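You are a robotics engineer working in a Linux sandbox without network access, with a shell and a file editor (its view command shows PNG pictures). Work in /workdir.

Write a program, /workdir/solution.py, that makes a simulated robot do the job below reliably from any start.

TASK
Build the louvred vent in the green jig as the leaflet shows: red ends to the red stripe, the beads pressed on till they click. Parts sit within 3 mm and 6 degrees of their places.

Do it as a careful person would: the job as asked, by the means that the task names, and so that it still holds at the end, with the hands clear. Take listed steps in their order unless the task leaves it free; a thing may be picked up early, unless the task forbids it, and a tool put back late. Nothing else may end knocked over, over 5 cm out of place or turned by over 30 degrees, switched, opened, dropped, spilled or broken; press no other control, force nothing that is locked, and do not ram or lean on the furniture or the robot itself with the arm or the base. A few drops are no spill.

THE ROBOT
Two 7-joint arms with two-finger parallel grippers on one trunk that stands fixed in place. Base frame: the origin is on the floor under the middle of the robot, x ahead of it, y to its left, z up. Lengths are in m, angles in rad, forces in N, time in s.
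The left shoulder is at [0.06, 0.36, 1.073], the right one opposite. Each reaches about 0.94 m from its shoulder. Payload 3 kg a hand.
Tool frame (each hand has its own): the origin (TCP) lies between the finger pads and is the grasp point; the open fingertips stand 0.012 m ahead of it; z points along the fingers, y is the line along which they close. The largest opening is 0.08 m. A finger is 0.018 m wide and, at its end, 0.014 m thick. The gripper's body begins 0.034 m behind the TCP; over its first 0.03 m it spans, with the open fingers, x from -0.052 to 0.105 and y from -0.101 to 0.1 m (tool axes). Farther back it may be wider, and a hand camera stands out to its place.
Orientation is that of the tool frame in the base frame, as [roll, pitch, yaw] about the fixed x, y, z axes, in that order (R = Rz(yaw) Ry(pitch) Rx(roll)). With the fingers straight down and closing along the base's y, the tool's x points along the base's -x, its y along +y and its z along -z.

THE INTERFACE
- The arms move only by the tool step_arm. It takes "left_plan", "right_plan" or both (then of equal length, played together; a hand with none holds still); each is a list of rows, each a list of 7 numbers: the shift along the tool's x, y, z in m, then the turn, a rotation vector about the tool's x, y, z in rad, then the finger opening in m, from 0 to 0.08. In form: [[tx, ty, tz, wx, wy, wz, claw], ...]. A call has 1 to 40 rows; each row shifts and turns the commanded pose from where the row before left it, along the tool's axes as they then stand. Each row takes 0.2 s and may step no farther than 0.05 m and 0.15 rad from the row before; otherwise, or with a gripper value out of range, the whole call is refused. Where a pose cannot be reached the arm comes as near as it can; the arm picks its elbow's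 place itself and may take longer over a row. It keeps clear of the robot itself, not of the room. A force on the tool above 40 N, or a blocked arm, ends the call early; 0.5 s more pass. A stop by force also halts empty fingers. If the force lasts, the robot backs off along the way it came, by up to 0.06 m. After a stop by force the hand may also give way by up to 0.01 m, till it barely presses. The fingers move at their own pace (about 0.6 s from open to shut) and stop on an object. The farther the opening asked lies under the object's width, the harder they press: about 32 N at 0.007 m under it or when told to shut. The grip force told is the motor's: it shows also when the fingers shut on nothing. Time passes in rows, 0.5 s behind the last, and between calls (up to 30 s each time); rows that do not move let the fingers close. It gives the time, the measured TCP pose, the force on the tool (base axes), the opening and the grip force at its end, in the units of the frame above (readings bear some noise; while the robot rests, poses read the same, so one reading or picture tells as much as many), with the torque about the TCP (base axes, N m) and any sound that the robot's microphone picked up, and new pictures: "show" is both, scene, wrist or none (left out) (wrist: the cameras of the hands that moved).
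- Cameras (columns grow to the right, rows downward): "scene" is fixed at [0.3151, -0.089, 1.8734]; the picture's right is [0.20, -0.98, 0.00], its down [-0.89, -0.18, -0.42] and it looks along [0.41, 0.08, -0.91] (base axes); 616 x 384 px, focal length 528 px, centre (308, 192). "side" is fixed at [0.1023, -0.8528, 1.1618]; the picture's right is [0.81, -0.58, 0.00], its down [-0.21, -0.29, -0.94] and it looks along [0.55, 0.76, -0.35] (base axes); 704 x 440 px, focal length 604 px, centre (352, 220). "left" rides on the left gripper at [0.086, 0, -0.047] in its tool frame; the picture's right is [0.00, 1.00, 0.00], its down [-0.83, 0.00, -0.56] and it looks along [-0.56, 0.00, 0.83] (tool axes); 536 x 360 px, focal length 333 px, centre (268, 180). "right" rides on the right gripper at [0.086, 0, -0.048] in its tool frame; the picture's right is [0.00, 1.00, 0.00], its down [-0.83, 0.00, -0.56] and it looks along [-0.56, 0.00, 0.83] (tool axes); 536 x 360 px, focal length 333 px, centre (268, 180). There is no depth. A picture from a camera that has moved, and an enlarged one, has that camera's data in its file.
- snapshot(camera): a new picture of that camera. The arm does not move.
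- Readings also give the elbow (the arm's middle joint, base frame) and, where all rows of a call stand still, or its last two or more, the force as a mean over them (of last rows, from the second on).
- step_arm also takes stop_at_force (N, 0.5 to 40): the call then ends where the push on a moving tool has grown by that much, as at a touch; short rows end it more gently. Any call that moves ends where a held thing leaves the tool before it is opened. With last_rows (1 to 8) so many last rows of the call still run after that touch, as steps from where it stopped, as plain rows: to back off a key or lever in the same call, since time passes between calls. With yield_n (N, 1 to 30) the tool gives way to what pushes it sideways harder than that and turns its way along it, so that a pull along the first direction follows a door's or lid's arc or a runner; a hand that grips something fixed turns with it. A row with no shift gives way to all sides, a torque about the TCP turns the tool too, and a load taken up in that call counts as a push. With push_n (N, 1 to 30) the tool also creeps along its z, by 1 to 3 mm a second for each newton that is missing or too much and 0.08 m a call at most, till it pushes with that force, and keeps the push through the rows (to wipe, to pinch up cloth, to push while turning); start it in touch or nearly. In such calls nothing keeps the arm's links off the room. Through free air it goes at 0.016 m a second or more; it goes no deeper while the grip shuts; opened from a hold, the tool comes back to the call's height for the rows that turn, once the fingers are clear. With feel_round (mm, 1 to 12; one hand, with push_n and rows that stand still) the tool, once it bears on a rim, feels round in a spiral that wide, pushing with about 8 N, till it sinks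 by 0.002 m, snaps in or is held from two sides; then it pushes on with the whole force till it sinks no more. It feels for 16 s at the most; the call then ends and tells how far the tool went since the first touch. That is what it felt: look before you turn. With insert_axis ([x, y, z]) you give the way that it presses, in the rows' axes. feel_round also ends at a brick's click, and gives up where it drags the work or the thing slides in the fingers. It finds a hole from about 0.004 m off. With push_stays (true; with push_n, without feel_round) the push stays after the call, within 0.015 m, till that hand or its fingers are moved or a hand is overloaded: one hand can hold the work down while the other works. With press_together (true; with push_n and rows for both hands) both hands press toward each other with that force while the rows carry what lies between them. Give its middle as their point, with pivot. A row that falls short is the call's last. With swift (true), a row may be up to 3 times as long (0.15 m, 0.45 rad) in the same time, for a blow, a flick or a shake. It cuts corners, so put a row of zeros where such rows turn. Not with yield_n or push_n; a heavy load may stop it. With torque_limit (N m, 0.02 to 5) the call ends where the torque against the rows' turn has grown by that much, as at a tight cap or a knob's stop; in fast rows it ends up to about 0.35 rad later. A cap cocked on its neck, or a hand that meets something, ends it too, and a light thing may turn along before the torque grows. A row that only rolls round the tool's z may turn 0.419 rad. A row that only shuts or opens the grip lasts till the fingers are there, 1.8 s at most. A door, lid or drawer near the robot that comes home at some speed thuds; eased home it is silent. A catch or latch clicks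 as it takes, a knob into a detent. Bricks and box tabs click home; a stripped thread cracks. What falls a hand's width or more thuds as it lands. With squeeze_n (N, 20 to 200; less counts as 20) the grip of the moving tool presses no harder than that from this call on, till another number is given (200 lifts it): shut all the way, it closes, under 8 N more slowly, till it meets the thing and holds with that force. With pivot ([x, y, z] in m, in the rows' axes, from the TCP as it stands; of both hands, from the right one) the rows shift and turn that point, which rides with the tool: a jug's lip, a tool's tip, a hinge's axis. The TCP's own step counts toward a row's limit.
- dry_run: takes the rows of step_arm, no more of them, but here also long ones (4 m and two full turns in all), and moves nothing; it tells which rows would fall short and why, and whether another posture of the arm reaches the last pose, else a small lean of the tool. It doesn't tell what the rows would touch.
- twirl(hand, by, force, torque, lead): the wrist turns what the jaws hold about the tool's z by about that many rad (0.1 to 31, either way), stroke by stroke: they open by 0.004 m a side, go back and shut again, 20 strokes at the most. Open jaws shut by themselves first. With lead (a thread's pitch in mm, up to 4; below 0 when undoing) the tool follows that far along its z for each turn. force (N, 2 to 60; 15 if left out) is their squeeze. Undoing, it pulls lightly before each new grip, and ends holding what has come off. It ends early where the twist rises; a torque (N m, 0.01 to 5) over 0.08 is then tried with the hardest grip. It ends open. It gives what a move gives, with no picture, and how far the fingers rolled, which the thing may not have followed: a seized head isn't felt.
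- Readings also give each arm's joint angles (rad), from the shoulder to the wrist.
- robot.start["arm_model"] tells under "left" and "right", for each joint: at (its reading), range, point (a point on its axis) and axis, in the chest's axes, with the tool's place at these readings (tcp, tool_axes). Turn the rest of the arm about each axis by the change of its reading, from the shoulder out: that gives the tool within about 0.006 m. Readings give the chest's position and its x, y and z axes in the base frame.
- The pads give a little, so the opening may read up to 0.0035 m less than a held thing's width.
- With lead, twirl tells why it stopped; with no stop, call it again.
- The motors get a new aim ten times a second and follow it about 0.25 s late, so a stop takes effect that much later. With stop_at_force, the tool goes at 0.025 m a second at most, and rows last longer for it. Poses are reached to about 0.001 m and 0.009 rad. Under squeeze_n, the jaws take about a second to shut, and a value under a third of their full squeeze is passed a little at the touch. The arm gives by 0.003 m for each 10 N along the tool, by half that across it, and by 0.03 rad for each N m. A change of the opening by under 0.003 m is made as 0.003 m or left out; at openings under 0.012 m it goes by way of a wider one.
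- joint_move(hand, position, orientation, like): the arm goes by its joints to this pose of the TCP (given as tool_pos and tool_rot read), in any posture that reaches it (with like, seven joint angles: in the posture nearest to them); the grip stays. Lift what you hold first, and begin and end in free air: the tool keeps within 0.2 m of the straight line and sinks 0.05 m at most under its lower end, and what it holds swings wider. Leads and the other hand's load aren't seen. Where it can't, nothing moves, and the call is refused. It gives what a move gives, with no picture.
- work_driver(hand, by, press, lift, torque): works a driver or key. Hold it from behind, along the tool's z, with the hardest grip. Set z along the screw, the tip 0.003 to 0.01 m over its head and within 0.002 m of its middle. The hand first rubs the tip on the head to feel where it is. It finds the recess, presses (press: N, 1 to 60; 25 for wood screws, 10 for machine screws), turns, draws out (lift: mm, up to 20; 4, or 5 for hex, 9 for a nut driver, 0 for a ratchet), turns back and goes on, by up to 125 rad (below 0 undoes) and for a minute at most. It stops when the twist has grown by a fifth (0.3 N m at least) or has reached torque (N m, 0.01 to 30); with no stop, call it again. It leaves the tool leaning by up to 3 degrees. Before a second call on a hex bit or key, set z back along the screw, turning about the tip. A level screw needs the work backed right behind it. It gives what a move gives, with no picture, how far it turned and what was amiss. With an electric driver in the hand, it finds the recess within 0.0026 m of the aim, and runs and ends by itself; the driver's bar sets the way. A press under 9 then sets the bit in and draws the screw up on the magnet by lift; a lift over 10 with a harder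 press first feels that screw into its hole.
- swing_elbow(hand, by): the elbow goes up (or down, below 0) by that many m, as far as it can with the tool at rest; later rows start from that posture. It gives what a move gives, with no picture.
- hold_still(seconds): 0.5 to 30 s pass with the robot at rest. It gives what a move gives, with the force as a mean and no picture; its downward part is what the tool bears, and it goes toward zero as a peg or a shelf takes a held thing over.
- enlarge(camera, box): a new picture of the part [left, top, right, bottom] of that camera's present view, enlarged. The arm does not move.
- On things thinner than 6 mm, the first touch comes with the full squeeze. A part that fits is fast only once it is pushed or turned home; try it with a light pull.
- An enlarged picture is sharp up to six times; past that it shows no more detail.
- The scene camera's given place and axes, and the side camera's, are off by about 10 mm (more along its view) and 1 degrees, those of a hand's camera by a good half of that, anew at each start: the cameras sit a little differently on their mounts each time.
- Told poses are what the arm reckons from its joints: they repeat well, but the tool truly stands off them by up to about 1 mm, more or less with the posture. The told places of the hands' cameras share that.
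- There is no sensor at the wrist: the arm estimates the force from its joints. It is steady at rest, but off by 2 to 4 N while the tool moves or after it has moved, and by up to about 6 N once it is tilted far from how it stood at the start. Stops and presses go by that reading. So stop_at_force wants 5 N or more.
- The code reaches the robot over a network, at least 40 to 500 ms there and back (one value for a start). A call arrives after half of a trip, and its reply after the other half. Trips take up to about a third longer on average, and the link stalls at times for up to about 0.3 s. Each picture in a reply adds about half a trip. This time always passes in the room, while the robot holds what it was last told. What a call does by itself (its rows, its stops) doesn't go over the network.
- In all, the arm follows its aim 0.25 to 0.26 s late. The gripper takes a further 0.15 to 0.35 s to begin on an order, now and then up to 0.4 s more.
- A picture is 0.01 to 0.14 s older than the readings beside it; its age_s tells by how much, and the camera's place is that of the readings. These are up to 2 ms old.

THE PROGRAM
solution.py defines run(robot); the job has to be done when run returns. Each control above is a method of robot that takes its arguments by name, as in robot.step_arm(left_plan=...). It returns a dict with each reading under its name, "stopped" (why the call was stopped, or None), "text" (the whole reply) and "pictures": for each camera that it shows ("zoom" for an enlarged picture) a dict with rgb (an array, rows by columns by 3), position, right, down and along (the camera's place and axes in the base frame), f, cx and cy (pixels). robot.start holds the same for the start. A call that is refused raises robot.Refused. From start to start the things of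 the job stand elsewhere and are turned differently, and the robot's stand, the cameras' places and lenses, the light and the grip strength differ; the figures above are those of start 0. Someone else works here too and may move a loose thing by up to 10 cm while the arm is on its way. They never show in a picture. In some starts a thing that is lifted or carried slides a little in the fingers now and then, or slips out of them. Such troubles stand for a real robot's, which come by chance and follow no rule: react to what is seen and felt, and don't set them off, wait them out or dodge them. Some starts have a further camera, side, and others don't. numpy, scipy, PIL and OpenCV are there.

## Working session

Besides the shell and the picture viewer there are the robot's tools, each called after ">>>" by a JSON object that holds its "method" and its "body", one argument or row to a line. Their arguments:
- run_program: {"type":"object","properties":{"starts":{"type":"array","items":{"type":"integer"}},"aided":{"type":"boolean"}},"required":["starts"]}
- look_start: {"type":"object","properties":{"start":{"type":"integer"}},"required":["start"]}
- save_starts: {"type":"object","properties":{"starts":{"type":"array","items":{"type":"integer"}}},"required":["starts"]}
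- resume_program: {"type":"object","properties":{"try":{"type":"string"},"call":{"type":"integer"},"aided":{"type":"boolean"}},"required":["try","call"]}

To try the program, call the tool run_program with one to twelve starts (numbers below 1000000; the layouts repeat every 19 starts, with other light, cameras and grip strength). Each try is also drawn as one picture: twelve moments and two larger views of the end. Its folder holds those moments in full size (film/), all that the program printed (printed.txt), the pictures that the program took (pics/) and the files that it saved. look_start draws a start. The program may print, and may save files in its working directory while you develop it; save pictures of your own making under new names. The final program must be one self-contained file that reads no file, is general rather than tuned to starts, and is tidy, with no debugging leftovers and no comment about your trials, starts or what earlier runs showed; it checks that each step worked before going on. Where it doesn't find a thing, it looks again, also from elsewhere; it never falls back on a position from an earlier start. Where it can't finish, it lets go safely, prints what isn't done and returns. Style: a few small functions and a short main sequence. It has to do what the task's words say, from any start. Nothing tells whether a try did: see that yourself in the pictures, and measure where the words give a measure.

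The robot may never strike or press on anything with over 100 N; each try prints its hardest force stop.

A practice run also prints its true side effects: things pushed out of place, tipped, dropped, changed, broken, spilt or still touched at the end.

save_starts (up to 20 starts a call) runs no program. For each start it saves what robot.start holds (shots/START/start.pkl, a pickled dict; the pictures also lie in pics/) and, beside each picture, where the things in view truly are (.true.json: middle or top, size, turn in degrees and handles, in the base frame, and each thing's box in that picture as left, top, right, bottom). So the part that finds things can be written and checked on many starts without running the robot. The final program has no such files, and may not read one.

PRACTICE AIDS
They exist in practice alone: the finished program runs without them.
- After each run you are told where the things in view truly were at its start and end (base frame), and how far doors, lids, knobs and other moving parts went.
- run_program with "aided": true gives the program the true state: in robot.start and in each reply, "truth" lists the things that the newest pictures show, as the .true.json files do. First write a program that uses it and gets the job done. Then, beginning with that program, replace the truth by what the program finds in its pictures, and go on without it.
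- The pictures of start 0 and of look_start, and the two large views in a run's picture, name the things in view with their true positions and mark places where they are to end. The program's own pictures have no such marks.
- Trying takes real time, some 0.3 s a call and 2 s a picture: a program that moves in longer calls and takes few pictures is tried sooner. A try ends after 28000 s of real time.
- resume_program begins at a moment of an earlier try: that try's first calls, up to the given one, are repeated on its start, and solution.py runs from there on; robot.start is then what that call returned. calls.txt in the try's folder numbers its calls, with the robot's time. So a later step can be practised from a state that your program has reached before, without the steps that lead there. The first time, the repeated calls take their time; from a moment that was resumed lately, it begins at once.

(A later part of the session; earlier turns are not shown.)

View /workdir/t_0.png

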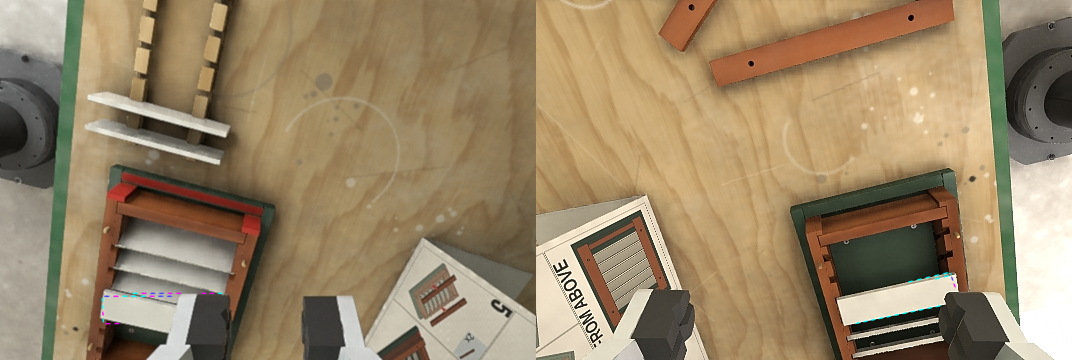

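```bash
cd /workdir && ls && wc -l src/*.py && cat build.sh && cat dev/cfg.json && cat src/a_geometry.py src/b_vision.py
```

```text
__pycache__
b_old.py
build.sh
dev
ed.py
lg.sh
mont.py
o1.txt
o2.txt
pics
runs
shots
show.sh
sm.sh
solution.py
src
src_020
src_024
start0
sur
sur2
t.py
t2.py
t3.py
t4.py
t_0.png
t_4.png
t_a.png
tools_m.py
  218 src/a_geometry.py
  280 src/b_vision.py
  224 src/c_motion.py
  180 src/d_finding.py
  158 src/e_planning.py
  345 src/f_building.py
   19 src/g_main.py
 1424 total
#!/bin/bash
# usage: build.sh main.py
cd /workdir; cat src/*.py dev/tail.py $1 > solution.py; python3 -m py_compile solution.py
{"until":12}
"""Builds the louvred vent in the green jig: stiles, end rails, slats, beads.

Lengths are in metres, angles in degrees unless they are part of a six-vector, poses are 4 x 4 matrices.
A part's frame has x along its length, y through its sides and z up; the jig's x points away from the stripe.
"""
import collections
import contextlib
import copy
import functools
import itertools

import cv2
import numpy as np
from numpy.linalg import inv, norm
from scipy.spatial.transform import Rotation


class Trouble(Exception):
    """A step did not work."""


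# ---------------------------------------------------------------- poses

def nudge(vector):
    """The pose (or poses) of a six-vector: a shift and a rotation vector."""
    vector = np.asarray(vector, float)
    pose = np.tile(np.eye(4), vector.shape[:-1] + (1, 1))
    pose[..., :3, :3] = Rotation.from_rotvec(vector[..., 3:]).as_matrix()
    pose[..., :3, 3] = vector[..., :3]
    return pose


def between(a, b):
    """The six-vector that leads from pose a to pose b, in a's axes."""
    step = inv(a) @ b
    return np.r_[step[:3, 3], Rotation.from_matrix(step[:3, :3]).as_rotvec()]


def shift(x=0.0, y=0.0, z=0.0):
    return nudge([x, y, z, 0, 0, 0])


def turn(axis, degrees):
    return nudge(np.eye(6)[3 + "xyz".index(axis)] * np.radians(degrees))


def frame(x, y, z, origin):
    pose = shift(*origin)
    pose[:3, :3] = Rotation.from_matrix(np.column_stack([x, y, z])).as_matrix()
    return pose


def apply(pose, points):
    """Points (n x 3) carried by one pose or by each of many."""
    return points @ np.swapaxes(pose[..., :3, :3], -1, -2) + pose[..., None, :3, 3]


def unit(vector):
    return vector / norm(vector)


def heading(pose):
    return np.degrees(np.arctan2(pose[1, 0], pose[0, 0]))


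def wrap(degrees):
    return (degrees + 180) % 360 - 180


DOWN = turn("y", 180)
FLIPS = [np.eye(4), turn("z", 180), turn("x", 180), turn("y", 180)]     # the turns that map a box onto itself
UP = np.array([0.0, 0.0, 1.0])


# ---------------------------------------------------------------- the parts

SLANT = 40.0                                    # of the grooves, from the vertical
GROOVES = 0.036 * (np.arange(6) - 2.5)         # where a slat's middle lies along the stile
LEVEL, FOOT = 0.026, 0.009                      # from the jig's middle up to a stile's, and down to the table
DADO, DOWEL, STILE_Y = 0.1341, 0.1, 0.0885
RACK = 0.006                                    # how high the slats stand in their rack


def outline(*points):
    return list(zip(points, points[1:] + points[:1]))


def rectangle(x0, x1, y0, y1, z):
    return outline((x0, y0, z), (x1, y0, z), (x1, y1, z), (x0, y1, z))


def ring(x, y, z, radius):
    return outline(*[(x + radius * np.cos(a), y + radius * np.sin(a), z) for a in np.arange(8) * np.pi / 4])


def box_edges(x, y, z):
    posts = [((a, b, -z), (a, b, z)) for a in (-x, x) for b in (-y, y)]
    return rectangle(-x, x, -y, y, z) + rectangle(-x, x, -y, y, -z) + posts


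def cut_up(lines, longest=0.012):
    """Lines as short pieces (n x 2 x 3)."""
    pieces = []
    for a, b in np.array(lines, float).reshape(-1, 2, 3):
        points = np.linspace(a, b, int(norm(b - a) / longest) + 2)
        pieces += zip(points, points[1:])
    return np.array(pieces).reshape(-1, 2, 3)


class Shape:
    """A box with marks on it, and `knobs`: further boxes (pose, half size) that stand out of it.

    It slides into its place from the height `entry`; `snug` tells whether that place has square walls at its ends
    and at its sides. `landmark` is how far from its middle something shows where along it a hand is.
    """

    def __init__(self, name, size, colour, entry=0.0, snug=(0, 0), landmark=0.0, marks=(), knobs=()):
        self.name, self.colour, self.half = name, colour, np.array(size) / 2
        self.entry, self.snug, self.landmark, self.flips = entry, snug, landmark, FLIPS[:1 if knobs else 2]
        self.edges, self.pieces = cut_up(box_edges(*self.half), 0.02), cut_up(box_edges(*self.half) + list(marks))
        marked = np.arange(len(self.pieces)) >= len(cut_up(box_edges(*self.half)))
        self.kinds = {"edges": ~marked, "marks": marked, "across": np.ptp(self.pieces, axis=1).argmax(axis=1) > 0}
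        self.boxes = [(shift(), self.half), *knobs]


def stile_shape(name, inward):
    """A stile whose grooves face the given side; its red end is at -x."""
    face, floor, top, slope = 0.011 * inward, 0.0029 * inward, 0.025, np.tan(np.radians(SLANT))
    marks = [((-0.143, -0.011, top), (-0.143, 0.011, top))]
    mouths = [(x + 0.021 * slope, 0.0058) for x in GROOVES] + [(-DADO, 0.0085), (DADO, 0.0085)]
    for x, half in mouths:
        marks += [((x - half, floor, top), (x + half, floor, top))]
        marks += [((x + s, face, top), (x + s, floor, top)) for s in (-half, half)]
    for x, side in itertools.product(GROOVES, (-0.0046, 0.0046)):
        marks += [((x + side - 0.02 * slope, face, -0.016), (x + side + 0.015 * slope, face, 0.019))]
    for x, side in itertools.product((-DADO, DADO), (-0.0085, 0.0085)):
        marks += [((x + side, face, -top), (x + side, face, top))]
    dowels = [(shift(x, -0.004 * inward, 0.0295), (0.003, 0.003, 0.0045)) for x in (-DOWEL, DOWEL)]
    return Shape(name, (0.3, 0.022, 0.05), "wood", 0.008, (1, 1), 0.0, marks, dowels)


def jig_shape():
    marks = rectangle(-0.1514, 0.1514, -0.1, 0.1, 0.008) + rectangle(-0.1215, 0.1215, -0.0761, 0.0761, 0.008)
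    marks += rectangle(-0.1652, -0.1539, -0.0997, 0.0997, 0.009)
    for x, y in itertools.product((-0.1, 0.1), (-0.05, 0.05)):
        marks += ring(x, y, 0.0095, 0.0042)
    return Shape("jig", (0.3364, 0.2338, 0.016), "green and red", marks=marks)


JIG = jig_shape()
NEAR_STILE, FAR_STILE = stile_shape("near stile", 1), stile_shape("far stile", -1)
RAIL = Shape("end rail", (0.169, 0.016, 0.05), "wood", 0.05, (1, 1), 0.0845)
SLAT = Shape("slat", (0.167, 0.0064, 0.047), "white", 0.055, (1, 0), 0.0835)
BEAD = Shape("bead", (0.3, 0.032, 0.013), "wood", 0.009, (0, 0), DOWEL + 0.004,
             ring(-DOWEL, 0, 0.0065, 0.0035) + ring(DOWEL, 0, 0.0065, 0.0035))
FINGERTIPS = Shape("fingertips", (0, 0, 0), "white", marks=[
    line for y in (-0.0522, 0.0522) for line in (
        *(((0.009, y + s, z), (0.009, y + s, z + 0.004)) for s in (-0.0025, 0.0025) for z in (-0.004, 0, 0.004)),
        *(((0.009, y + s, 0.0106), (0.009, y + s + 0.002, 0.0106)) for s in (-0.002, 0)))])


# The leaflet's steps: each part's shape and its place in the jig.
STEPS = [(FAR_STILE, shift(0, STILE_Y, LEVEL)), (NEAR_STILE, shift(0, -STILE_Y, LEVEL)),
         *((RAIL, shift(x, 0, LEVEL) @ turn("z", 90)) for x in (-DADO, DADO)),
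         *((SLAT, shift(x, 0, LEVEL + 0.004) @ turn("y", SLANT) @ turn("z", 90) @ shift(z=-0.0015))
           for x in GROOVES),
         *((BEAD, shift(0, side * (STILE_Y + 0.004), LEVEL + 0.0315)) for side in (1, -1))]


class Thing:
    """A part, or the jig, at its present pose."""

    def __init__(self, shape, pose):
        self.shape, self.pose, self.built_in = shape, pose, False

    def boxes(self):
        return [(self.pose @ place, half) for place, half in self.shape.boxes]


def boxes_of(things):
    return [box for thing in things for box in thing.boxes()]


def corners(boxes):
    signs = np.array(list(itertools.product((-1, 1), repeat=3)))
    return np.vstack([apply(pose, signs * half) for pose, half in boxes])


def gaps(poses, ours, theirs):
    """For each pose, the least gap between our boxes, carried by it, and theirs; below zero where they overlap."""
    (places, halves), (other_places, other_halves) = (map(np.array, zip(*boxes)) for boxes in (ours, theirs))
    relative = (inv(other_places) @ (poses[:, None] @ places)[:, :, None])[..., :3, :]

    def apart(along, axes, half, other_half):
        return (along[..., 3:] - along[..., :3] @ half[..., None] - axes @ other_half[..., None])[..., 0].max(axis=-1)

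    result = apart(np.abs(relative), np.eye(3), halves[:, None], other_halves)
    close = _, one, other = np.nonzero(result < 0.02)
    own = np.swapaxes(relative[close][..., :3], 1, 2)
    axes = np.concatenate([own, *(np.cross(own, axis) for axis in np.eye(3))], axis=1) + 1e-9
    axes /= norm(axes, axis=2, keepdims=True)
    slanted = apart(np.abs(axes @ relative[close]), np.abs(axes), halves[one], other_halves[other])
    result[close] = np.maximum(result[close], slanted)
    return result.min(axis=(1, 2), initial=1)


def gap(ours, theirs):
    return gaps(np.eye(4)[None], ours, theirs)[0]


def hidden(eye, points, boxes):
    """Which points lie behind one of the boxes."""
    poses, halves = map(np.array, zip(*boxes))
    local, halves = apply(inv(poses), np.vstack([eye, points])), halves[:, None] - 0.0003
    way = local[:, 1:] - local[:, :1] + 1e-12
    a, b = (-halves - local[:, :1]) / way, (halves - local[:, :1]) / way
    enter, leave = np.minimum(a, b).max(axis=2), np.maximum(a, b).min(axis=2)
    return ((enter < leave) & (enter < 1) & (enter > 0)).any(axis=0)

# ---------------------------------------------------------------- pictures

CONTRAST = np.array([[0.33, 0.33, 0.33], [1.5, -1.5, 0], [0, 0.7, -0.7]], np.float32)   # light and two hues
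FIXED = 1e-7
STEADY = np.array([0.0007] * 3 + [0.002] * 3)       # how far a hand's camera may be from its told pose,
UNSURE = np.array([0.002] * 3 + [0.003] * 3)        # and how far in a posture that was not calibrated


def ramp(value, low, high):
    return np.clip((value - low) / (high - low), 0, 1)


class Camera:
    """What is learnt about a camera: its offset on the mount, and the table's hue in its pictures."""

    def __init__(self):
        self.mount, self.table_hue = np.zeros(6), None


class View:
    """A picture and where it was taken. `blockers` are the robot's boxes at that time."""

    def __init__(self, picture, camera, blockers):
        self.camera, self.blockers, self.offset = camera, blockers, np.zeros(6)
        self.told = frame(*(picture[key] for key in ("right", "down", "along", "position")))
        self.f, self.centre = picture["f"], np.array([picture["cx"], picture["cy"]]) - 0.5
        rgb = picture["rgb"].astype(np.float32)
        self.size = np.array(rgb.shape[1::-1])
        self.tones = cv2.GaussianBlur(rgb, (0, 0), 0.5) @ CONTRAST.T
        self.noise = np.median(norm(np.diff(self.tones, axis=1), axis=2))
        self.hue = -np.diff(np.log(cv2.GaussianBlur(rgb, (0, 0), 0.8) + 4), axis=2)
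        self.maps = {}

    @property
    def pose(self):
        return self.told @ nudge(self.camera.mount + self.offset)

    def project(self, points):
        local = (points - self.pose[:3, 3]) @ self.pose[:3, :3]
        return self.centre + self.f * local[..., :2] / np.maximum(local[..., 2:], 1e-3)

    def depth(self, points):
        return np.maximum((points - self.pose[:3, 3]) @ self.pose[:3, 2], 1e-3)

    def rays(self, pixels):
        return np.c_[(pixels - self.centre) / self.f, np.ones(len(pixels))] @ self.pose[:3, :3].T

    def inside(self, pixels, border=0):
        return ((pixels >= border) & (pixels <= self.size - 1 - border)).all(axis=-1)

    def sample(self, image, pixels):
        column, row = np.clip(np.rint(pixels), 0, self.size - 1).astype(int).T
        return np.swapaxes(image[row, column], 0, 1) if pixels.ndim == 3 else image[row, column]

    def colour(self, name):
        """For each pixel, how well it matches a colour."""
        a, b = np.moveaxis(self.hue - self.camera.table_hue, 2, 0)
        red = ramp(a - b, 0.3, 0.55)
        return {"wood": ramp(a, 0.14, 0.28), "red": red, "green and red": ramp(-a, 0.15, 0.27) + red,
                "white": ramp(-a - b, 0.08, 0.22) * ramp(a, -0.32, -0.22)}[name]

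    def evidence(self, name):
        """For each pixel: whether it is in plain view, its match with a colour, and the edge tensor there."""
        if name not in self.maps:
            light = cv2.GaussianBlur(self.tones[..., :1], (0, 0), 3)[..., None] + 25
            du, dv = (cv2.Sobel(self.tones, -1, *way) / (8 * light) for way in ((1, 0), (0, 1)))
            tensor = np.dstack([(p * q).sum(axis=2) for p, q in ((du, du), (du, dv), (dv, dv))])
            plain = np.ones(self.size[::-1], np.uint8)
            for pose, half in self.blockers:
                points = apply(inv(self.pose) @ pose, cut_up(box_edges(*half)).reshape(-1, 3))
                points = points[points[:, 2] > 0.02]
                if len(points):
                    pixels = self.centre + self.f * points[:, :2] / points[:, 2:]
                    cv2.fillConvexPoly(plain, cv2.convexHull(pixels.astype(np.int32)), 0)
            plain[[0, -1]] = plain[:, [0, -1]] = 0
            self.maps[name] = np.dstack([plain, self.colour(name), cv2.GaussianBlur(tensor, (0, 0), 1.2)])
        return self.maps[name]


# ---------------------------------------------------------------- fitting shapes to pictures

def likeness(shape, poses, views):
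    """For each pose, from 0 to 1: the shape's colour fills it and ends at its edges, which are sharp."""
    ends, inner = shape.edges.reshape(-1, 3), shape.edges.mean(axis=1) * (1 - 0.0015 / shape.half)
    weight = np.where(np.ptp(shape.edges[..., 0], axis=1) > 0, 0.06 / shape.half[0], 1)
    total, count = np.zeros(len(poses)), np.zeros(len(poses))
    for view in views:
        evidence = view.evidence(shape.colour)
        pixels = view.project(apply(poses, ends))
        middle, along = (pixels[:, 1::2] + pixels[:, ::2]) / 2, pixels[:, 1::2] - pixels[:, ::2]
        normal = along[..., ::-1] * (1, -1) / (norm(along, axis=2, keepdims=True) + 1e-6)
        (u, v), (plain, _, uu, uv, vv) = np.moveaxis(normal, 2, 0), np.moveaxis(view.sample(evidence, middle), 2, 0)
        sharp = np.tanh(np.sqrt(np.abs(uu * u * u + 2 * uv * u * v + vv * v * v)) / 0.06)
        within, one, two = (view.sample(evidence[..., 1], at)
                            for at in (view.project(apply(poses, inner)), middle + 4 * normal, middle - 4 * normal))
        total += plain * (within * (0.4 + 0.3 * sharp) + 0.3 * np.abs(one - two)) @ weight
        count += plain @ weight
    return total / (count + 0.1 * weight.sum())


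def slack(thing, normal, metres, degrees, firm=(0.0005, 0.15)):
    """How far a thing may be from its pose when it can slide and turn in the plane with this normal."""
    bound = np.abs(normal @ thing.pose[:3, :3]) > 0.7
    return np.r_[np.where(bound, firm[0], metres), np.radians(np.where(bound, degrees, firm[1]))]


def search(thing, views, spread):
    """Moves a thing to the pose nearby that looks most like it."""
    random = np.random.default_rng(0)
    for scale, count in ((1, 1500), (0.5, 500), (0.3, 300), (0.2, 300), (0.1, 300), (0.05, 300)):
        steps = np.vstack([np.zeros(6), random.normal(size=(count, 6)) * spread * scale])
        poses = thing.pose @ nudge(steps)
        thing.pose = poses[likeness(thing.shape, poses, views).argmax()]


def seen_edges(view, thing, boxes, reach):
    """The thing's pieces in plain view: index, normal in the picture, offset of the edge found there, its weight.

    Offsets count in grains, which are pixels, or 0.4 mm on things that are very near.
    """
    points = apply(thing.pose, thing.shape.pieces.reshape(-1, 3)).reshape(-1, 2, 3)
    points = np.stack([0.85 * points[:, 0] + 0.15 * points[:, 1], 0.15 * points[:, 0] + 0.85 * points[:, 1]], axis=1)
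    pixels, grain = view.project(points), np.maximum(0.0004 * view.f / view.depth(points.mean(axis=1)), 1)
    length = norm(pixels[:, 1] - pixels[:, 0], axis=1)
    index = np.flatnonzero(view.inside(pixels, 4).all(axis=1) & (length > 1.2))
    index = index[~hidden(view.pose[:3, 3], points[index].reshape(-1, 3), boxes).reshape(-1, 2).any(axis=1)]
    if not len(index):
        return index, np.zeros((0, 2)), np.zeros(0), np.zeros(0)
    pixels, length, grain = pixels[index], length[index], grain[index, None]
    along = (pixels[:, 1] - pixels[:, 0]) / length[:, None]
    normal = along[:, ::-1] * (1, -1)
    offsets = np.arange(-reach - 1, reach + 1.1, 0.5)
    grid = np.linspace(pixels[:, 0], pixels[:, 1], 7, axis=1)[:, :, None]
    grid = (grid + offsets[:, None] * (normal * grain)[:, None, None]).reshape(len(index), -1, 2).astype(np.float32)
    profile = cv2.remap(view.tones, grid, None, cv2.INTER_CUBIC, borderMode=cv2.BORDER_REPLICATE)
    profile = profile.reshape(len(index), 7, -1, 3).mean(axis=1)
    slope = np.maximum(norm(profile[:, 2:] - profile[:, :-2], axis=2) - 0.8 * view.noise, 0)
    slope /= profile[..., 0].mean(axis=1, keepdims=True) + 25
    before, here, after, offsets = slope[:, :-2], slope[:, 1:-1], slope[:, 2:], offsets[2:-2]
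    peaks = here * (here >= before) * (here > after)
    best = (np.arange(len(index)), (np.sqrt(peaks) * np.exp(-(offsets / reach) ** 2)).argmax(axis=1))
    bend = np.minimum(before[best] - 2 * here[best] + after[best], -1e-6)
    found = offsets[best[1]] + np.clip(0.25 * (before[best] - after[best]) / bend, -0.25, 0.25)
    apart = pixels.mean(axis=1)[:, None] - pixels.mean(axis=1)
    beside = (np.abs((apart * normal).sum(axis=2)) < 3 * grain) & (np.abs((apart * along).sum(axis=2)) < 0.7 * length)
    crowded = (beside & (np.abs(normal @ normal.T) > 0.9)).sum(axis=0) > 1
    return index, normal / grain, found, ramp(peaks[best], 0.003, 0.04) * np.where(crowded, 0.3, 1)


def edge_equations(view, thing, boxes, reach):
    """The offsets of a thing's edges, their weights, and how they change with the thing's and the camera's pose."""
    index, normal, found, weight = seen_edges(view, thing, boxes, reach)
    middles, relative = thing.shape.pieces[index].mean(axis=1), inv(view.pose) @ thing.pose
    local = apply(relative, middles)
    depth = local[:, 2:]
    by_point = view.f / depth * np.c_[normal, -(normal * local[:, :2]).sum(axis=1, keepdims=True) / depth]
    own = by_point @ relative[:3, :3]
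    noise = np.hypot(0.25 * reach, 0.0002 * norm(by_point[:, :2], axis=1))
    weight = weight / (noise ** 2 * (1 + (found / noise) ** 2))
    return found, weight, np.c_[own, np.cross(middles, own)], -np.c_[by_point, np.cross(local, by_point)]


def fit(views, free, known=(), others=(), wobble=STEADY, mount=None, reaches=(6, 5, 4, 3, 2, 2, 2)):
    """Lays edges onto the pictures by moving the `free` things (thing: slack), the views and the cameras' mounts.

    The edges of `known` things count but stay where they are; `others` only hide what is behind them.
    """
    cameras = [] if mount is None else [views[0].camera]
    columns = {item: slice(6 * i, 6 * i + 6) for i, item in enumerate([*free, *views, *cameras])}
    spreads = [*free.values()] + [wobble] * len(views) + [mount] * len(cameras)
    stiffness = 1 / np.concatenate([np.ones(6) * spread for spread in spreads]) ** 2
    state = np.concatenate([np.zeros(6 * len(free)), *(view.offset for view in views), np.zeros(6 * len(cameras))])
    for reach in reaches:
        matrix, pull = np.diag(stiffness), -stiffness * state
        boxes = boxes_of({*free, *known, *others})
        for view, thing in itertools.product(views, [*free, *(thing for thing in known if thing not in free)]):
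            found, weight, by_thing, by_camera = edge_equations(view, thing, boxes + view.blockers, reach)
            rows = np.zeros((len(found), len(state)))
            for item in [view, *cameras]:
                rows[:, columns[item]] = by_camera
            if thing in free:
                rows[:, columns[thing]] = by_thing
            matrix += rows.T @ (rows * weight[:, None])
            pull += rows.T @ (found * weight)
        change = np.linalg.solve(matrix, pull)
        state += change
        for thing in free:
            thing.pose = thing.pose @ nudge(change[columns[thing]])
        for view in views:
            view.offset = view.offset + change[columns[view]]
        for camera in cameras:
            camera.mount = camera.mount + change[columns[camera]]


def matches(thing, view, others=(), faint=0.2, within=1.1):
    """For each of a thing's pieces, from 0 to 1, whether the picture shows it; nan where it is hidden."""
    index, _, found, weight = seen_edges(view, thing, boxes_of({thing, *others}) + view.blockers, 3)
    result = np.full(len(thing.shape.pieces), np.nan)
    middles = thing.shape.pieces[index].mean(axis=1)
    inset = np.maximum(2.5 * view.depth(apply(thing.pose, middles)) / view.f, 0.0013)[:, None]
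    inner = view.project(apply(thing.pose, middles * np.maximum(1 - inset / thing.shape.half, 0)))
    coloured = thing.shape.kinds["marks"][index] | (view.sample(view.evidence(thing.shape.colour)[..., 1], inner) > 0.3)
    result[index] = (np.abs(found) < within) * ramp(weight, 0.15, faint) * coloured
    return result


def support(thing, views, others=(), kind="edges", faint=0.2, doubt=2):
    """The share of a thing's visible pieces of one kind that the pictures bear out; `faint` edges count in full."""
    met = np.array([matches(thing, view, others, faint)[thing.shape.kinds[kind]] for view in views])
    return np.nansum(met) / (np.isfinite(met).sum() + doubt)


def sweep(thing, views, reach, others):
    """Slides a thing along its length to where the edges across it fit best."""
    ways = np.linspace(-reach, reach, 2 * int(reach / 0.0006) + 1)
    scores = [support(Thing(thing.shape, thing.pose @ shift(way)), views, others, "across", 1) for way in ways]
    thing.pose = thing.pose @ shift(ways[(scores * (1 - 0.3 * (ways / reach) ** 2) + 0.03 * (ways == 0)).argmax()])


def refine(thing, views, spread, others):
    """Fits a thing that is near its pose. Returns the support of its edges, and that of the lines across it."""
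    fit(views, {thing: spread}, others=others, wobble=FIXED)
    if len(views) == 1:
        sweep(thing, views, min(4 * spread[0], 0.015), others)
        fit(views, {thing: spread}, others=others, wobble=FIXED, reaches=(3, 2, 2))
    across = np.array([matches(thing, view, others, 0.5)[thing.shape.kinds["across"]] for view in views])
    return support(thing, views, others), 1 - np.nansum(1 - across) / max(np.isfinite(across).sum(), 1)


def locate(thing, views, spread, others=(), wider=1):
    """Fits a thing where it is expected and, if that fits badly, where a `wider` search leads. Returns the support."""
    expected, results = thing.pose, []
    for searched, limits in ((False, spread), (True, spread * wider)):
        thing.pose = expected
        if searched:
            search(thing, views, limits)
        score, across = refine(thing, views, limits, others)
        results.append((score + across / 2 - 0.08 * searched, score, thing.pose))
        if score > 0.72 and across > 0.7 and likeness(thing.shape, thing.pose[None], views)[0] > 0.55 * (len(views) > 1):
            break
    _, score, thing.pose = max(results, key=lambda result: result[0])
    return score


def settle_view(view, known, others, wobble):
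    """Finds where a picture was really taken, by the known things in it."""
    results = []
    for reaches in ((4, 3, 2, 2), (12, 10, 8, 6, 4, 3, 2, 2)):
        view.offset = np.zeros(6)
        fit([view], {}, known, others, wobble, reaches=reaches)
        results.append((sum(support(thing, [view], [*known, *others], kind, doubt=10)
                            for thing in known for kind in ("edges", "marks")), view.offset))
    before, view.offset = view.told @ nudge(view.camera.mount), max(results, key=lambda result: result[0])[1]
    view.told, view.offset = view.pose @ inv(before) @ view.told, np.zeros(6)


def spot_jig(view):
    """The jig's rough pose: a green rectangle of its proportions with red at one end. None if there is none."""
    a, b = np.moveaxis(view.hue, 2, 0)
    red = a - b > 0.55
    mask = cv2.morphologyEx(((b - a > 0.24) | red).astype(np.uint8), cv2.MORPH_CLOSE, np.ones((3, 3)))
    mask = cv2.morphologyEx(mask, cv2.MORPH_OPEN, np.ones((5, 5)))

    def level(pixels):
        rays = view.rays(pixels)
        return (rays[:, :2] / np.maximum(-rays[:, 2:], 0.05)).astype(np.float32)

    for contour in sorted(cv2.findContours(mask, cv2.RETR_EXTERNAL, cv2.CHAIN_APPROX_NONE)[0], key=len, reverse=True):
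        stripe = np.argwhere(red & (cv2.drawContours(0 * mask, [contour], 0, 1, -1) > 0))[:, ::-1]
        border = level(contour[:, 0])
        middle, sides, angle = cv2.minAreaRect(border)
        if len(stripe) < 12 or min(sides) == 0 or cv2.contourArea(border) < 0.8 * np.prod(sides):
            continue
        if abs(min(sides) / max(sides) - JIG.half[1] / JIG.half[0]) < 0.08:
            depth = np.sqrt(4 * JIG.half[0] * JIG.half[1] / np.prod(sides))
            pose = shift(*view.pose[:3, 3] + depth * np.r_[middle, -1]) @ turn("z", angle + 90 * (sides[0] < sides[1]))
            return pose @ turn("z", 180 * ((np.median(level(stripe), axis=0) - middle) @ pose[:2, 0] > 0))
    return None
```

```bash
cd /workdir && cat src/c_motion.py src/d_finding.py
```

```text
# ---------------------------------------------------------------- the hands

WIDE = 0.08
TOUCH = 7                   # newtons
FULL_STRETCH = 0.714        # from the shoulder to the wrist, with the elbow still a little bent
LENS = shift(0.086, 0, -0.047) @ turn("y", -34.2)       # z is the hand camera's line of sight
BODY = [((-0.021, 0.021), (-0.094, 0.094), (-0.11, -0.034)), ((-0.023, 0.023), (-0.101, 0.101), (-0.11, -0.044)),
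        ((-0.052, -0.02), (-0.018, 0.018), (-0.086, -0.047)), ((0.07, 0.108), (-0.015, 0.015), (-0.086, -0.046)),
        ((-0.055, 0.055), (-0.055, 0.055), (-0.3, -0.11))]
FINGER = [(0.009, 0.0145, (-0.006, 0.012)), (0.0105, 0.02, (-0.014, -0.006)), (0.0105, 0.026, (-0.034, -0.014))]


@functools.lru_cache
def hand_shape(opening):
    fingers = [((-wide, wide), (side * opening / 2, side * (opening / 2 + thick)), span)
               for wide, thick, span in FINGER for side in (-1, 1)]
    return [(shift(*limits.mean(axis=1)), np.ptp(limits, axis=1) / 2) for limits in np.array(fingers + BODY)]


def hand_boxes(pose, opening):
    """The boxes of the fingers, then those of the body."""
    return [(pose @ place, half) for place, half in hand_shape(round(float(opening), 4))]


def viewing(target, distance, yaw, lean):
    """The tool pose whose camera looks at a point; with lean 34 it looks straight down."""
    return shift(*target) @ turn("z", yaw) @ turn("y", lean) @ DOWN @ turn("y", -34.2) @ shift(z=-distance) @ inv(LENS)


class Hand:
    def __init__(self, cell, name):
        self.cell, self.name, self.side = cell, name, 1 if name == "left" else -1
        start = cell.robot.start
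        self.shoulder = np.add(start["chest position"], start["arm_model"][name]["point"][0])
        self.camera, self.aim, self.opening = Camera(), self.pose, WIDE
        self.load, self.grip, self.grip_known, self.error = None, None, False, shift()

    def reading(self, key):
        return np.array(self.cell.reply[f"{self.name}_{key}"])

    @property
    def pose(self):
        pose = shift(*self.reading("tool_pos"))
        pose[:3, :3] = Rotation.from_euler("xyz", self.reading("tool_rot")).as_matrix()
        return pose

    def boxes(self):
        return hand_boxes(self.pose, self.reading("finger_gap"))

    def holds(self, part, grip):
        return -0.004 < self.reading("finger_gap") - width(part.shape, grip) < 0.003

    def wrist(self, pose):
        """The stretch of the arm at tool poses, and how far the last joint is from the middle of its range."""
        x, y, z = apply(inv(pose), self.shoulder[None])[..., 0, :].T
        return np.hypot(np.hypot(x, y) - 0.088, z + 0.207), wrap(np.degrees(np.arctan2(y, x)) + 45 * self.side)

    def strain(self, pose):
        """The price of tool poses for this arm; endless where it does not reach them."""
        stretch, twist = self.wrist(pose)
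        price = (np.maximum(stretch - 0.67, 0) / 0.045) ** 2 + (twist / 160) ** 6
        return np.where((stretch <= FULL_STRETCH) & (np.abs(twist) < 150) & (pose[..., 2, 2] < -0.5), price, np.inf)

    def drawn_in(self, pose, stretch=FULL_STRETCH + 0.003):
        """The pose, moved towards the shoulder till the arm reaches it."""
        while self.wrist(pose)[0] > stretch:
            pose = shift(*0.003 * unit(self.shoulder[:2] - pose[:2, 3])) @ pose
        return pose

    def path(self, start, end, pace):
        """Poses along a straight line, turning the way that the wrist allows."""
        def split(pose):
            axis = np.cross((0, 0, -1), pose[:3, 2])
            tilt = np.r_[0, 0, 0, axis / (norm(axis) + 1e-12) * np.arccos(np.clip(-pose[2, 2], -1, 1))]
            yaw = heading(nudge(-tilt) @ pose @ DOWN)
            away = pose[:2, 3] - self.shoulder[:2]
            expected = np.degrees(np.arctan2(away[1], away[0])) + self.wrist(pose)[1] - 45 * self.side
            return np.r_[pose[:3, 3], tilt[3:], np.radians(expected + wrap(yaw - expected))]

        a, b = split(start), split(end)
        count = int(max(norm((b - a)[:3]) / pace, norm((b - a)[3:]) / min(0.12, 8 * pace))) + 1
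        return [self.drawn_in(shift(*v[:3]) @ nudge([0, 0, 0, *v[3:6]]) @ turn("z", np.degrees(v[6])) @ DOWN)
                for v in np.linspace(a, b, count + 1)[1:]]

    def play(self, *targets, opening=None, pace=0.04, rest=0, **options):
        """Goes through the targets. Tells whether something stopped the hand."""
        self.opening = self.opening if opening is None else opening
        poses = [self.aim]
        for target in targets:
            poses += self.path(poses[-1], target, pace)
        rows = [[*between(a, b).tolist(), float(self.opening)] for a, b in zip(poses, poses[1:] + poses[-1:] * rest)]
        for first in range(0, len(rows), 40):
            reply = self.cell.call("step_arm", **{f"{self.name}_plan": rows[first:first + 40]}, **options)
            if reply["stopped"] or "out of reach" in reply["text"]:
                self.aim = self.pose
                if "lies on the row's line" in reply["text"]:
                    line = [a @ nudge(share * between(a, b))
                            for a, b in zip(poses, poses[1:]) for share in np.linspace(0, 1, 21)]
                    self.aim = min(line, key=lambda pose: norm((pose - self.aim)[:3, 3]), default=self.aim)
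                return True
        self.aim = poses[-1]
        return False

    def reach(self, *targets, **options):
        """Goes through free air to the last target and comes to rest there. Tells whether the arm got there."""
        for _ in range(3):
            self.play(*targets, rest=2, **options)
            if self.cell.reply["stopped"]:
                raise Trouble(f"the {self.name} hand was {self.cell.reply['stopped']}")
            error = between(self.pose, self.drawn_in(targets[-1]))
            if np.abs(error[:3]).max() < 0.0012 and np.abs(error[3:]).max() < 0.009:
                break
            self.aim, targets = self.pose, targets[-1:]
            if norm(error[:3]) > 0.03:
                break
        return norm(error[:3]) < 0.003 and norm(error[3:]) < 0.03

    def move(self, *targets, **options):
        if not self.reach(*targets, **options):
            raise Trouble(f"the {self.name} hand falls short")

    def way_to(self, target):
        """The corners of a way to the target that runs above everything on the table."""
        def raised(pose):
            boxes = hand_boxes(pose, self.opening)
            if self.load:
                boxes += [(pose @ inv(self.grip), self.load.shape.half)]
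            return shift(z=max(0, top + 0.022 - corners(boxes)[:, 2].min())) @ pose

        resting = [part for part in self.cell.parts if all(part is not hand.load for hand in self.cell.hands)]
        top = max([self.cell.table + 0.068] + [corners(part.boxes())[:, 2].max() for part in resting])
        height = max(raised(pose)[2, 3] for pose in self.path(self.aim, target, 0.1))
        return [shift(z=max(0, height - pose[2, 3])) @ pose for pose in (self.aim, target)] + [target]

    def unwind(self):
        """Rises high and lets the arm take its natural posture there, with the elbow over the line to the hand."""
        pose = self.drawn_in(shift(z=max(0, self.cell.table + 0.3 - self.aim[2, 3])) @ self.aim, 0.7)
        self.reach(pose)
        away, joints = pose[:2, 3] - self.shoulder[:2], self.reading("joint angles")
        last = np.radians(self.side * self.wrist(pose)[1] - 45)
        like = [-self.side * np.arctan2(away[1], away[0]), 0.4, 0, joints[3], 0, joints[5], last]
        with contextlib.suppress(self.cell.robot.Refused):
            self.cell.call("joint_move", hand=self.name, position=pose[:3, 3].tolist(), like=np.array(like).tolist(),
                           orientation=Rotation.from_matrix(pose[:3, :3]).as_euler("xyz").tolist())
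        self.aim = self.pose

    def travel(self, target, **options):
        """Goes over everything to the target. An arm that winds its shoulder up on the way is unwound."""
        for _ in range(2):
            if self.reach(*self.way_to(target), **options) and abs(self.reading("joint angles")[0]) < 2:
                return
            self.unwind()
        self.move(*self.way_to(target), **options)

    def park(self, backing=0.0):
        """Goes out of the way, after `backing` straight out of where it is."""
        pose = shift(0.66, 0.54 * self.side, self.cell.table + 0.26) @ DOWN
        if norm(between(self.aim, pose)) > 0.02:
            if backing:
                self.feel(self.aim @ shift(z=-backing), force=15)
            self.travel(pose)

    def feel(self, *targets, force=TOUCH, pace=0.004):
        """Goes through the targets till it touches something. Returns how far it ends from the last one."""
        self.play(*targets, pace=pace, stop_at_force=force)
        return norm(between(self.pose, targets[-1])[:3])

    def set_fingers(self, opening):
        self.play(opening=opening, rest=3)

    def look(self, points=None):
        """A picture from this hand, enlarged to the given points."""
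        blockers = self.boxes()[:-len(BODY)] + self.cell.other(self).boxes()
        return self.cell.picture(self.name, self.camera, blockers, self.pose @ LENS @ turn("z", 90), points)


class Cell:
    """The robot and what it knows of the table."""

    def __init__(self, robot):
        self.robot, self.reply = robot, robot.start
        self.hands = self.left, self.right = Hand(self, "left"), Hand(self, "right")
        self.jig, self.parts, self.lost, self.cleared = None, [], [], []
        self.overhead, self.clicks = Camera(), 0
        self.table = min(hand.pose[2, 3] for hand in self.hands) - 0.25

    def other(self, hand):
        return self.right if hand is self.left else self.left

    def things(self, but=None):
        return [thing for thing in [self.jig, *self.parts] if thing is not but]

    def built(self):
        return [part for part in self.parts if part.built_in]

    def loose(self, shape):
        return [part for part in self.parts if part.shape is shape and not part.built_in]

    def call(self, control, **arguments):
        self.reply = getattr(self.robot, control)(**arguments)
        log_call(self, control, arguments) #DEV
        self.clicks += any(word in str(self.reply.get("heard")) for word in ("snap", "click"))
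        for hand in self.hands:
            if hand.load and not hand.holds(hand.load, hand.grip):
                name, hand.load, hand.aim = hand.load.shape.name, None, hand.pose
                raise Trouble(f"the {name} slipped out of the {hand.name} hand")
            if hand.load:
                hand.load.pose = hand.pose @ inv(hand.grip)
        return self.reply

    def picture(self, name, camera, blockers, pose=None, points=None):
        whole = self.robot.start["pictures"][name]
        size = np.array(whole["rgb"].shape[1::-1])
        if points is not None:
            local = apply(inv(pose @ nudge(camera.mount)), points)
            pixels = np.clip(size / 2 + whole["f"] * local[:, :2] / np.maximum(local[:, 2:], 0.01), 0, size)
            half = size * np.clip((np.ptp(pixels, axis=0) / size).max() / 2 + 0.03, 0.15, 0.5)
            middle = np.clip((pixels.min(axis=0) + pixels.max(axis=0)) / 2, half, size - half)
            if half[0] < 0.45 * size[0]:
                box = np.r_[middle - half, middle + half].round().astype(int).tolist()
                return View(self.robot.enlarge(camera=name, box=box)["pictures"]["zoom"], camera, blockers)
        return View(self.robot.snapshot(camera=name)["pictures"][name], camera, blockers)


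# ---------------------------------------------------------------- finding things

def learn_hue(view, jig):
    """Takes the table's hue from round the jig."""
    points = cut_up(rectangle(-0.2, 0.2, -0.15, 0.15, -0.008), 0.005)[:, 0]
    pixels = view.project(apply(jig.pose, points))
    view.camera.table_hue = np.median(view.sample(view.hue, pixels[view.inside(pixels)]), axis=0)


def redness(thing, views):
    """How red the end at the thing's -x is."""
    length, _, height = thing.shape.half
    points, seen = apply(thing.pose, np.linspace((0.004 - length, 0, height), (0.012 - length, 0, height), 9)), [0]
    for view in views:
        pixels = view.project(points)
        seen.append((view.inside(pixels) * view.sample(view.colour("red"), pixels)).mean())
    return max(seen)


def find_jig(cell):
    """Spots the jig from above, or else from the hands."""
    for hand in cell.hands:
        hand.park()
    pose = spot_jig(cell.picture("scene", cell.overhead, []))
    for ahead, hand in itertools.product((0.5, 0.62), cell.hands):
        if pose is None:
            hand.travel(shift(ahead, 0.1 * hand.side, cell.table + 0.38) @ DOWN)
            pose = spot_jig(hand.look())
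            hand.park()
    if pose is None:
        raise Trouble("the jig is not in sight")
    cell.jig, cell.table = Thing(JIG, pose @ shift(z=-0.008)), pose[2, 3] - 0.016


def calibrate(cell, hand):
    """Looks at the jig from all round, to learn its pose and how the camera sits on the hand."""
    jig, views = cell.jig, []
    for yaw, lean, distance in ((0, 15, 0.4), (25, 0, 0.33), (-10, -15, 0.3), (-70, 25, 0.33), (-130, 10, 0.33),
                                (-90, -10, 0.3)):
        hand.travel(hand.drawn_in(viewing(jig.pose[:3, 3], distance, yaw * hand.side, lean), 0.7))
        view = hand.look()
        seen = Thing(JIG, jig.pose)
        if not views:
            spotted = spot_jig(view)
            seen.pose = jig.pose if spotted is None else spotted @ shift(z=-0.008)
            learn_hue(view, seen)
        locate(seen, [view], slack(seen, UP, 0.005, 0.7, (0.004, 0.4)) * (2 if len(views) < 2 else 1))
        if support(seen, [view], kind="marks") < 0.6:
            continue
        if views:
            seen.pose = seen.pose @ turn("z", 180 * (seen.pose[:3, 0] @ jig.pose[:3, 0] < 0))
        else:
            seen = max((Thing(JIG, seen.pose @ flip) for flip in FLIPS[:2]), key=lambda thing: redness(thing, [view]))
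            jig.pose = shift(*seen.pose[:3, 3]) @ turn("z", heading(seen.pose))
        view.offset = between(view.pose, jig.pose @ inv(seen.pose) @ view.pose)
        views.append(view)
        fit(views, {jig: slack(jig, UP, 0.03, 3, (0.03, 1e-4))}, mount=[0.006] * 3 + [0.01] * 3, reaches=(3, 2, 2))
    if len(views) < 4:
        raise Trouble(f"the {hand.name} camera does not see the jig well")
    near, tips = hand.look(), Thing(FINGERTIPS, hand.pose)
    near.blockers = []
    for reaches in ((9, 6, 4, 3, 2), (3, 2)):
        fit([near], {tips: [FIXED] * 3 + [0.004] * 3}, wobble=FIXED, mount=[0.004] * 3 + [FIXED] * 3, reaches=reaches)
        fit(views, {jig: slack(jig, UP, 0.03, 3, (0.03, 1e-4))}, mount=[FIXED] * 3 + [0.01] * 3, reaches=(3, 2, 2))
    cell.table = jig.pose[2, 3] - FOOT
    hand.park()


def survey(cell, again=0):
    """Pictures of the whole table; each time `again` grows they are taken from elsewhere."""
    views = []
    for hand in cell.hands:
        for ahead, aside, yaw, lean in ((0.1, 0.1, -15, 15), (0.13, 0.36, 0, 8), (-0.03, 0.38, 0, 25)):
            target = cell.jig.pose[:3, 3] + (ahead, (aside + 0.05 * again) * hand.side, 0)
            hand.travel(hand.drawn_in(viewing(target, 0.46, (yaw - 30 * again) * hand.side, lean), 0.7))
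            views.append(hand.look())
        hand.park()
    return views


def sightings(cell, shape, views, height, least):
    """Level poses at this height where the shape's colour runs all along it and no farther; near a lost part, if any."""
    step = 0.004
    grid = np.moveaxis(np.mgrid[-0.3:0.4:step, -0.75:0.75:step, 0:1], 0, 3)[:, :, 0] + cell.jig.pose[:3, 3]
    grid[..., 2] = cell.table + height
    seen, match = np.zeros((2, *grid.shape[:2]), np.float32)
    for view in views:
        evidence = view.sample(view.evidence(shape.colour), view.project(grid))
        seen, match = seen + evidence[..., 0], match + evidence[..., 0] * evidence[..., 1]
    match, poses, size = match / np.maximum(seen, 1), [], int(shape.half[0] / step) - 1
    near = np.any([norm(grid[..., :2] - part.pose[:2, 3], axis=2) < 0.2 for part in cell.lost] or True, axis=0)

    def mean_along(yaw, steps):
        line = np.zeros((2 * size + 15, 2 * size + 15), np.float32)
        line[tuple(np.rint(size + 7 + np.outer(turn("z", yaw)[:2, 0], steps)).astype(int))] = 1
        return cv2.filter2D(match, -1, line / line.sum())

    for yaw in np.arange(0, 180, 2.5):
        beyond = np.maximum(*(mean_along(yaw, end * (size + np.arange(4, 8))) for end in (-1, 1)))
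        middles = grid[near & (mean_along(yaw, np.arange(-size, size + 1)) > least) & (beyond < 0.75)]
        poses.append(nudge(np.c_[middles, 0 * middles]) @ turn("z", yaw))
    return np.concatenate(poses)


def lying(cell, shape, views, roll):
    """Poses in which the shape could rest on the table, with their scores and how far off they may be."""
    height = shape.half[1 if roll else 2]
    poses = sightings(cell, shape, views, 2 * height - 0.003, 0.85) @ shift(z=0.003 - height) @ turn("x", roll)
    return poses, likeness(shape, poses, views), slack(Thing(shape, turn("x", roll)), UP, 0.005, 1.5, (0.003, 0.15))


def tumbled(cell, shape, views):
    """The same for a part that leans on something or lies on top of it."""
    random, views = np.random.default_rng(0), [copy.copy(view) for view in views]
    for view in views:
        view.maps = {}
        view.blockers = view.blockers + boxes_of(part for part in cell.parts if part.shape.colour == shape.colour)
    poses = np.concatenate([sightings(cell, shape, views, height, 0.65) for height in np.arange(0.01, 0.09, 0.015)])
    poses = random.permutation(np.repeat(poses, 20000 // (len(poses) + 1) + 1, axis=0))[:20000]
    for axis, reach in ((4, 0.35), (3, np.pi / 2)):
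        poses = poses @ nudge(np.outer(random.uniform(-reach, reach, len(poses)), np.eye(6)[axis]))
    return poses, likeness(shape, poses, views), np.array([0.01, 0.006, 0.006, 0.35, 0.08, 0.08])


def identify(stile, views, others):
    """Tells which stile this is, and which way round, by its red end and its grooves."""
    guesses = [Thing(shape, stile.pose @ flip) for shape in (NEAR_STILE, FAR_STILE) for flip in FLIPS]
    return max((guess for guess in guesses if guess.pose[2, 2] > -0.5),
               key=lambda guess: redness(guess, views) + support(guess, views, others, "marks"))


def detect(cell, shape, views, roll):
    """Adds the missing parts of this shape that the pictures show: at this roll on the table, or, with none, anyhow."""
    poses, scores, spread = tumbled(cell, shape, views) if roll is None else lying(cell, shape, views, roll)
    tried = list(cell.parts)
    for _ in range(missing(cell, shape) + 4):
        while tried:
            thing = tried.pop()
            scores[(np.abs(apply(inv(thing.pose), poses[:, :3, 3])) < thing.shape.half + 0.008).all(axis=1)] = 0
        if not missing(cell, shape) or scores.max(initial=0) < 0.4:
            break
        thing, others = Thing(shape, poses[scores.argmax()]), cell.things()
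        scores[scores.argmax()] = 0
        score = locate(thing, views, spread, others, np.array([3, 1, 1, 1, 1, 1])) + likeness(shape, thing.pose[None], views)[0]
        tried.append(thing)
        DEBUG and print('   ', shape.name, roll, len(poses), fmt(thing.pose), '%.2f' % score, 'gap %.1f' % (1000 * gap(thing.boxes(), boxes_of(others)))) #DEV
        if score < 1.38 or gap(thing.boxes(), boxes_of(others)) < -0.012:
            continue
        if roll is not None:
            level = cell.table + shape.half[1 if roll else 2] + RACK * (shape is SLAT and not roll)
            if abs(thing.pose[2, 3] - level) > 0.006:
                continue
            thing.pose[2, 3] = level
            fit(views, {thing: slack(thing, UP, 0.002, 0.5, (FIXED, 0.1))}, others=others, wobble=FIXED, reaches=(3, 2))
        thing.pose = thing.pose @ turn("x", 180 * (thing.pose[2, 2] < 0))
        cell.parts.append(identify(thing, views, others) if shape.half[1] == NEAR_STILE.half[1] else thing)


def missing(cell, shape):
    """How many parts of this shape's size are not known."""
    return sum((step.half == shape.half).all() for step, _ in STEPS) - sum(
        (part.shape.half == shape.half).all() for part in cell.parts)


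def take_stock(cell, again=0):
    """Finds all parts that are not built in. While one is missing it looks from other places."""
    for more in range(3):
        views = survey(cell, (again + more) % 3)
        gone = [part for part in cell.parts if not part.built_in
                and min(refine(part, views, slack(part, UP, 0.002, 0.5, (FIXED, 0.1)), cell.things(part))) < 0.55]
        cell.parts, cell.lost = [part for part in cell.parts if part not in gone], cell.lost + gone
        for roll, shape in itertools.product((0, 90, None) if cell.lost else (0, 90), (NEAR_STILE, BEAD, RAIL, SLAT)):
            if missing(cell, shape):
                detect(cell, shape, views, roll)
        [dpic('survey', view, cell.things(), cell) for view in views if again + more] #DEV
        dlog('parts', len(cell.parts), [(p.shape.name, fmt(p.pose)) for p in cell.parts if again and not p.built_in], 'gone', len(gone)) #DEV
        if len(cell.parts) == len(STEPS):
            cell.lost = []
            break
```

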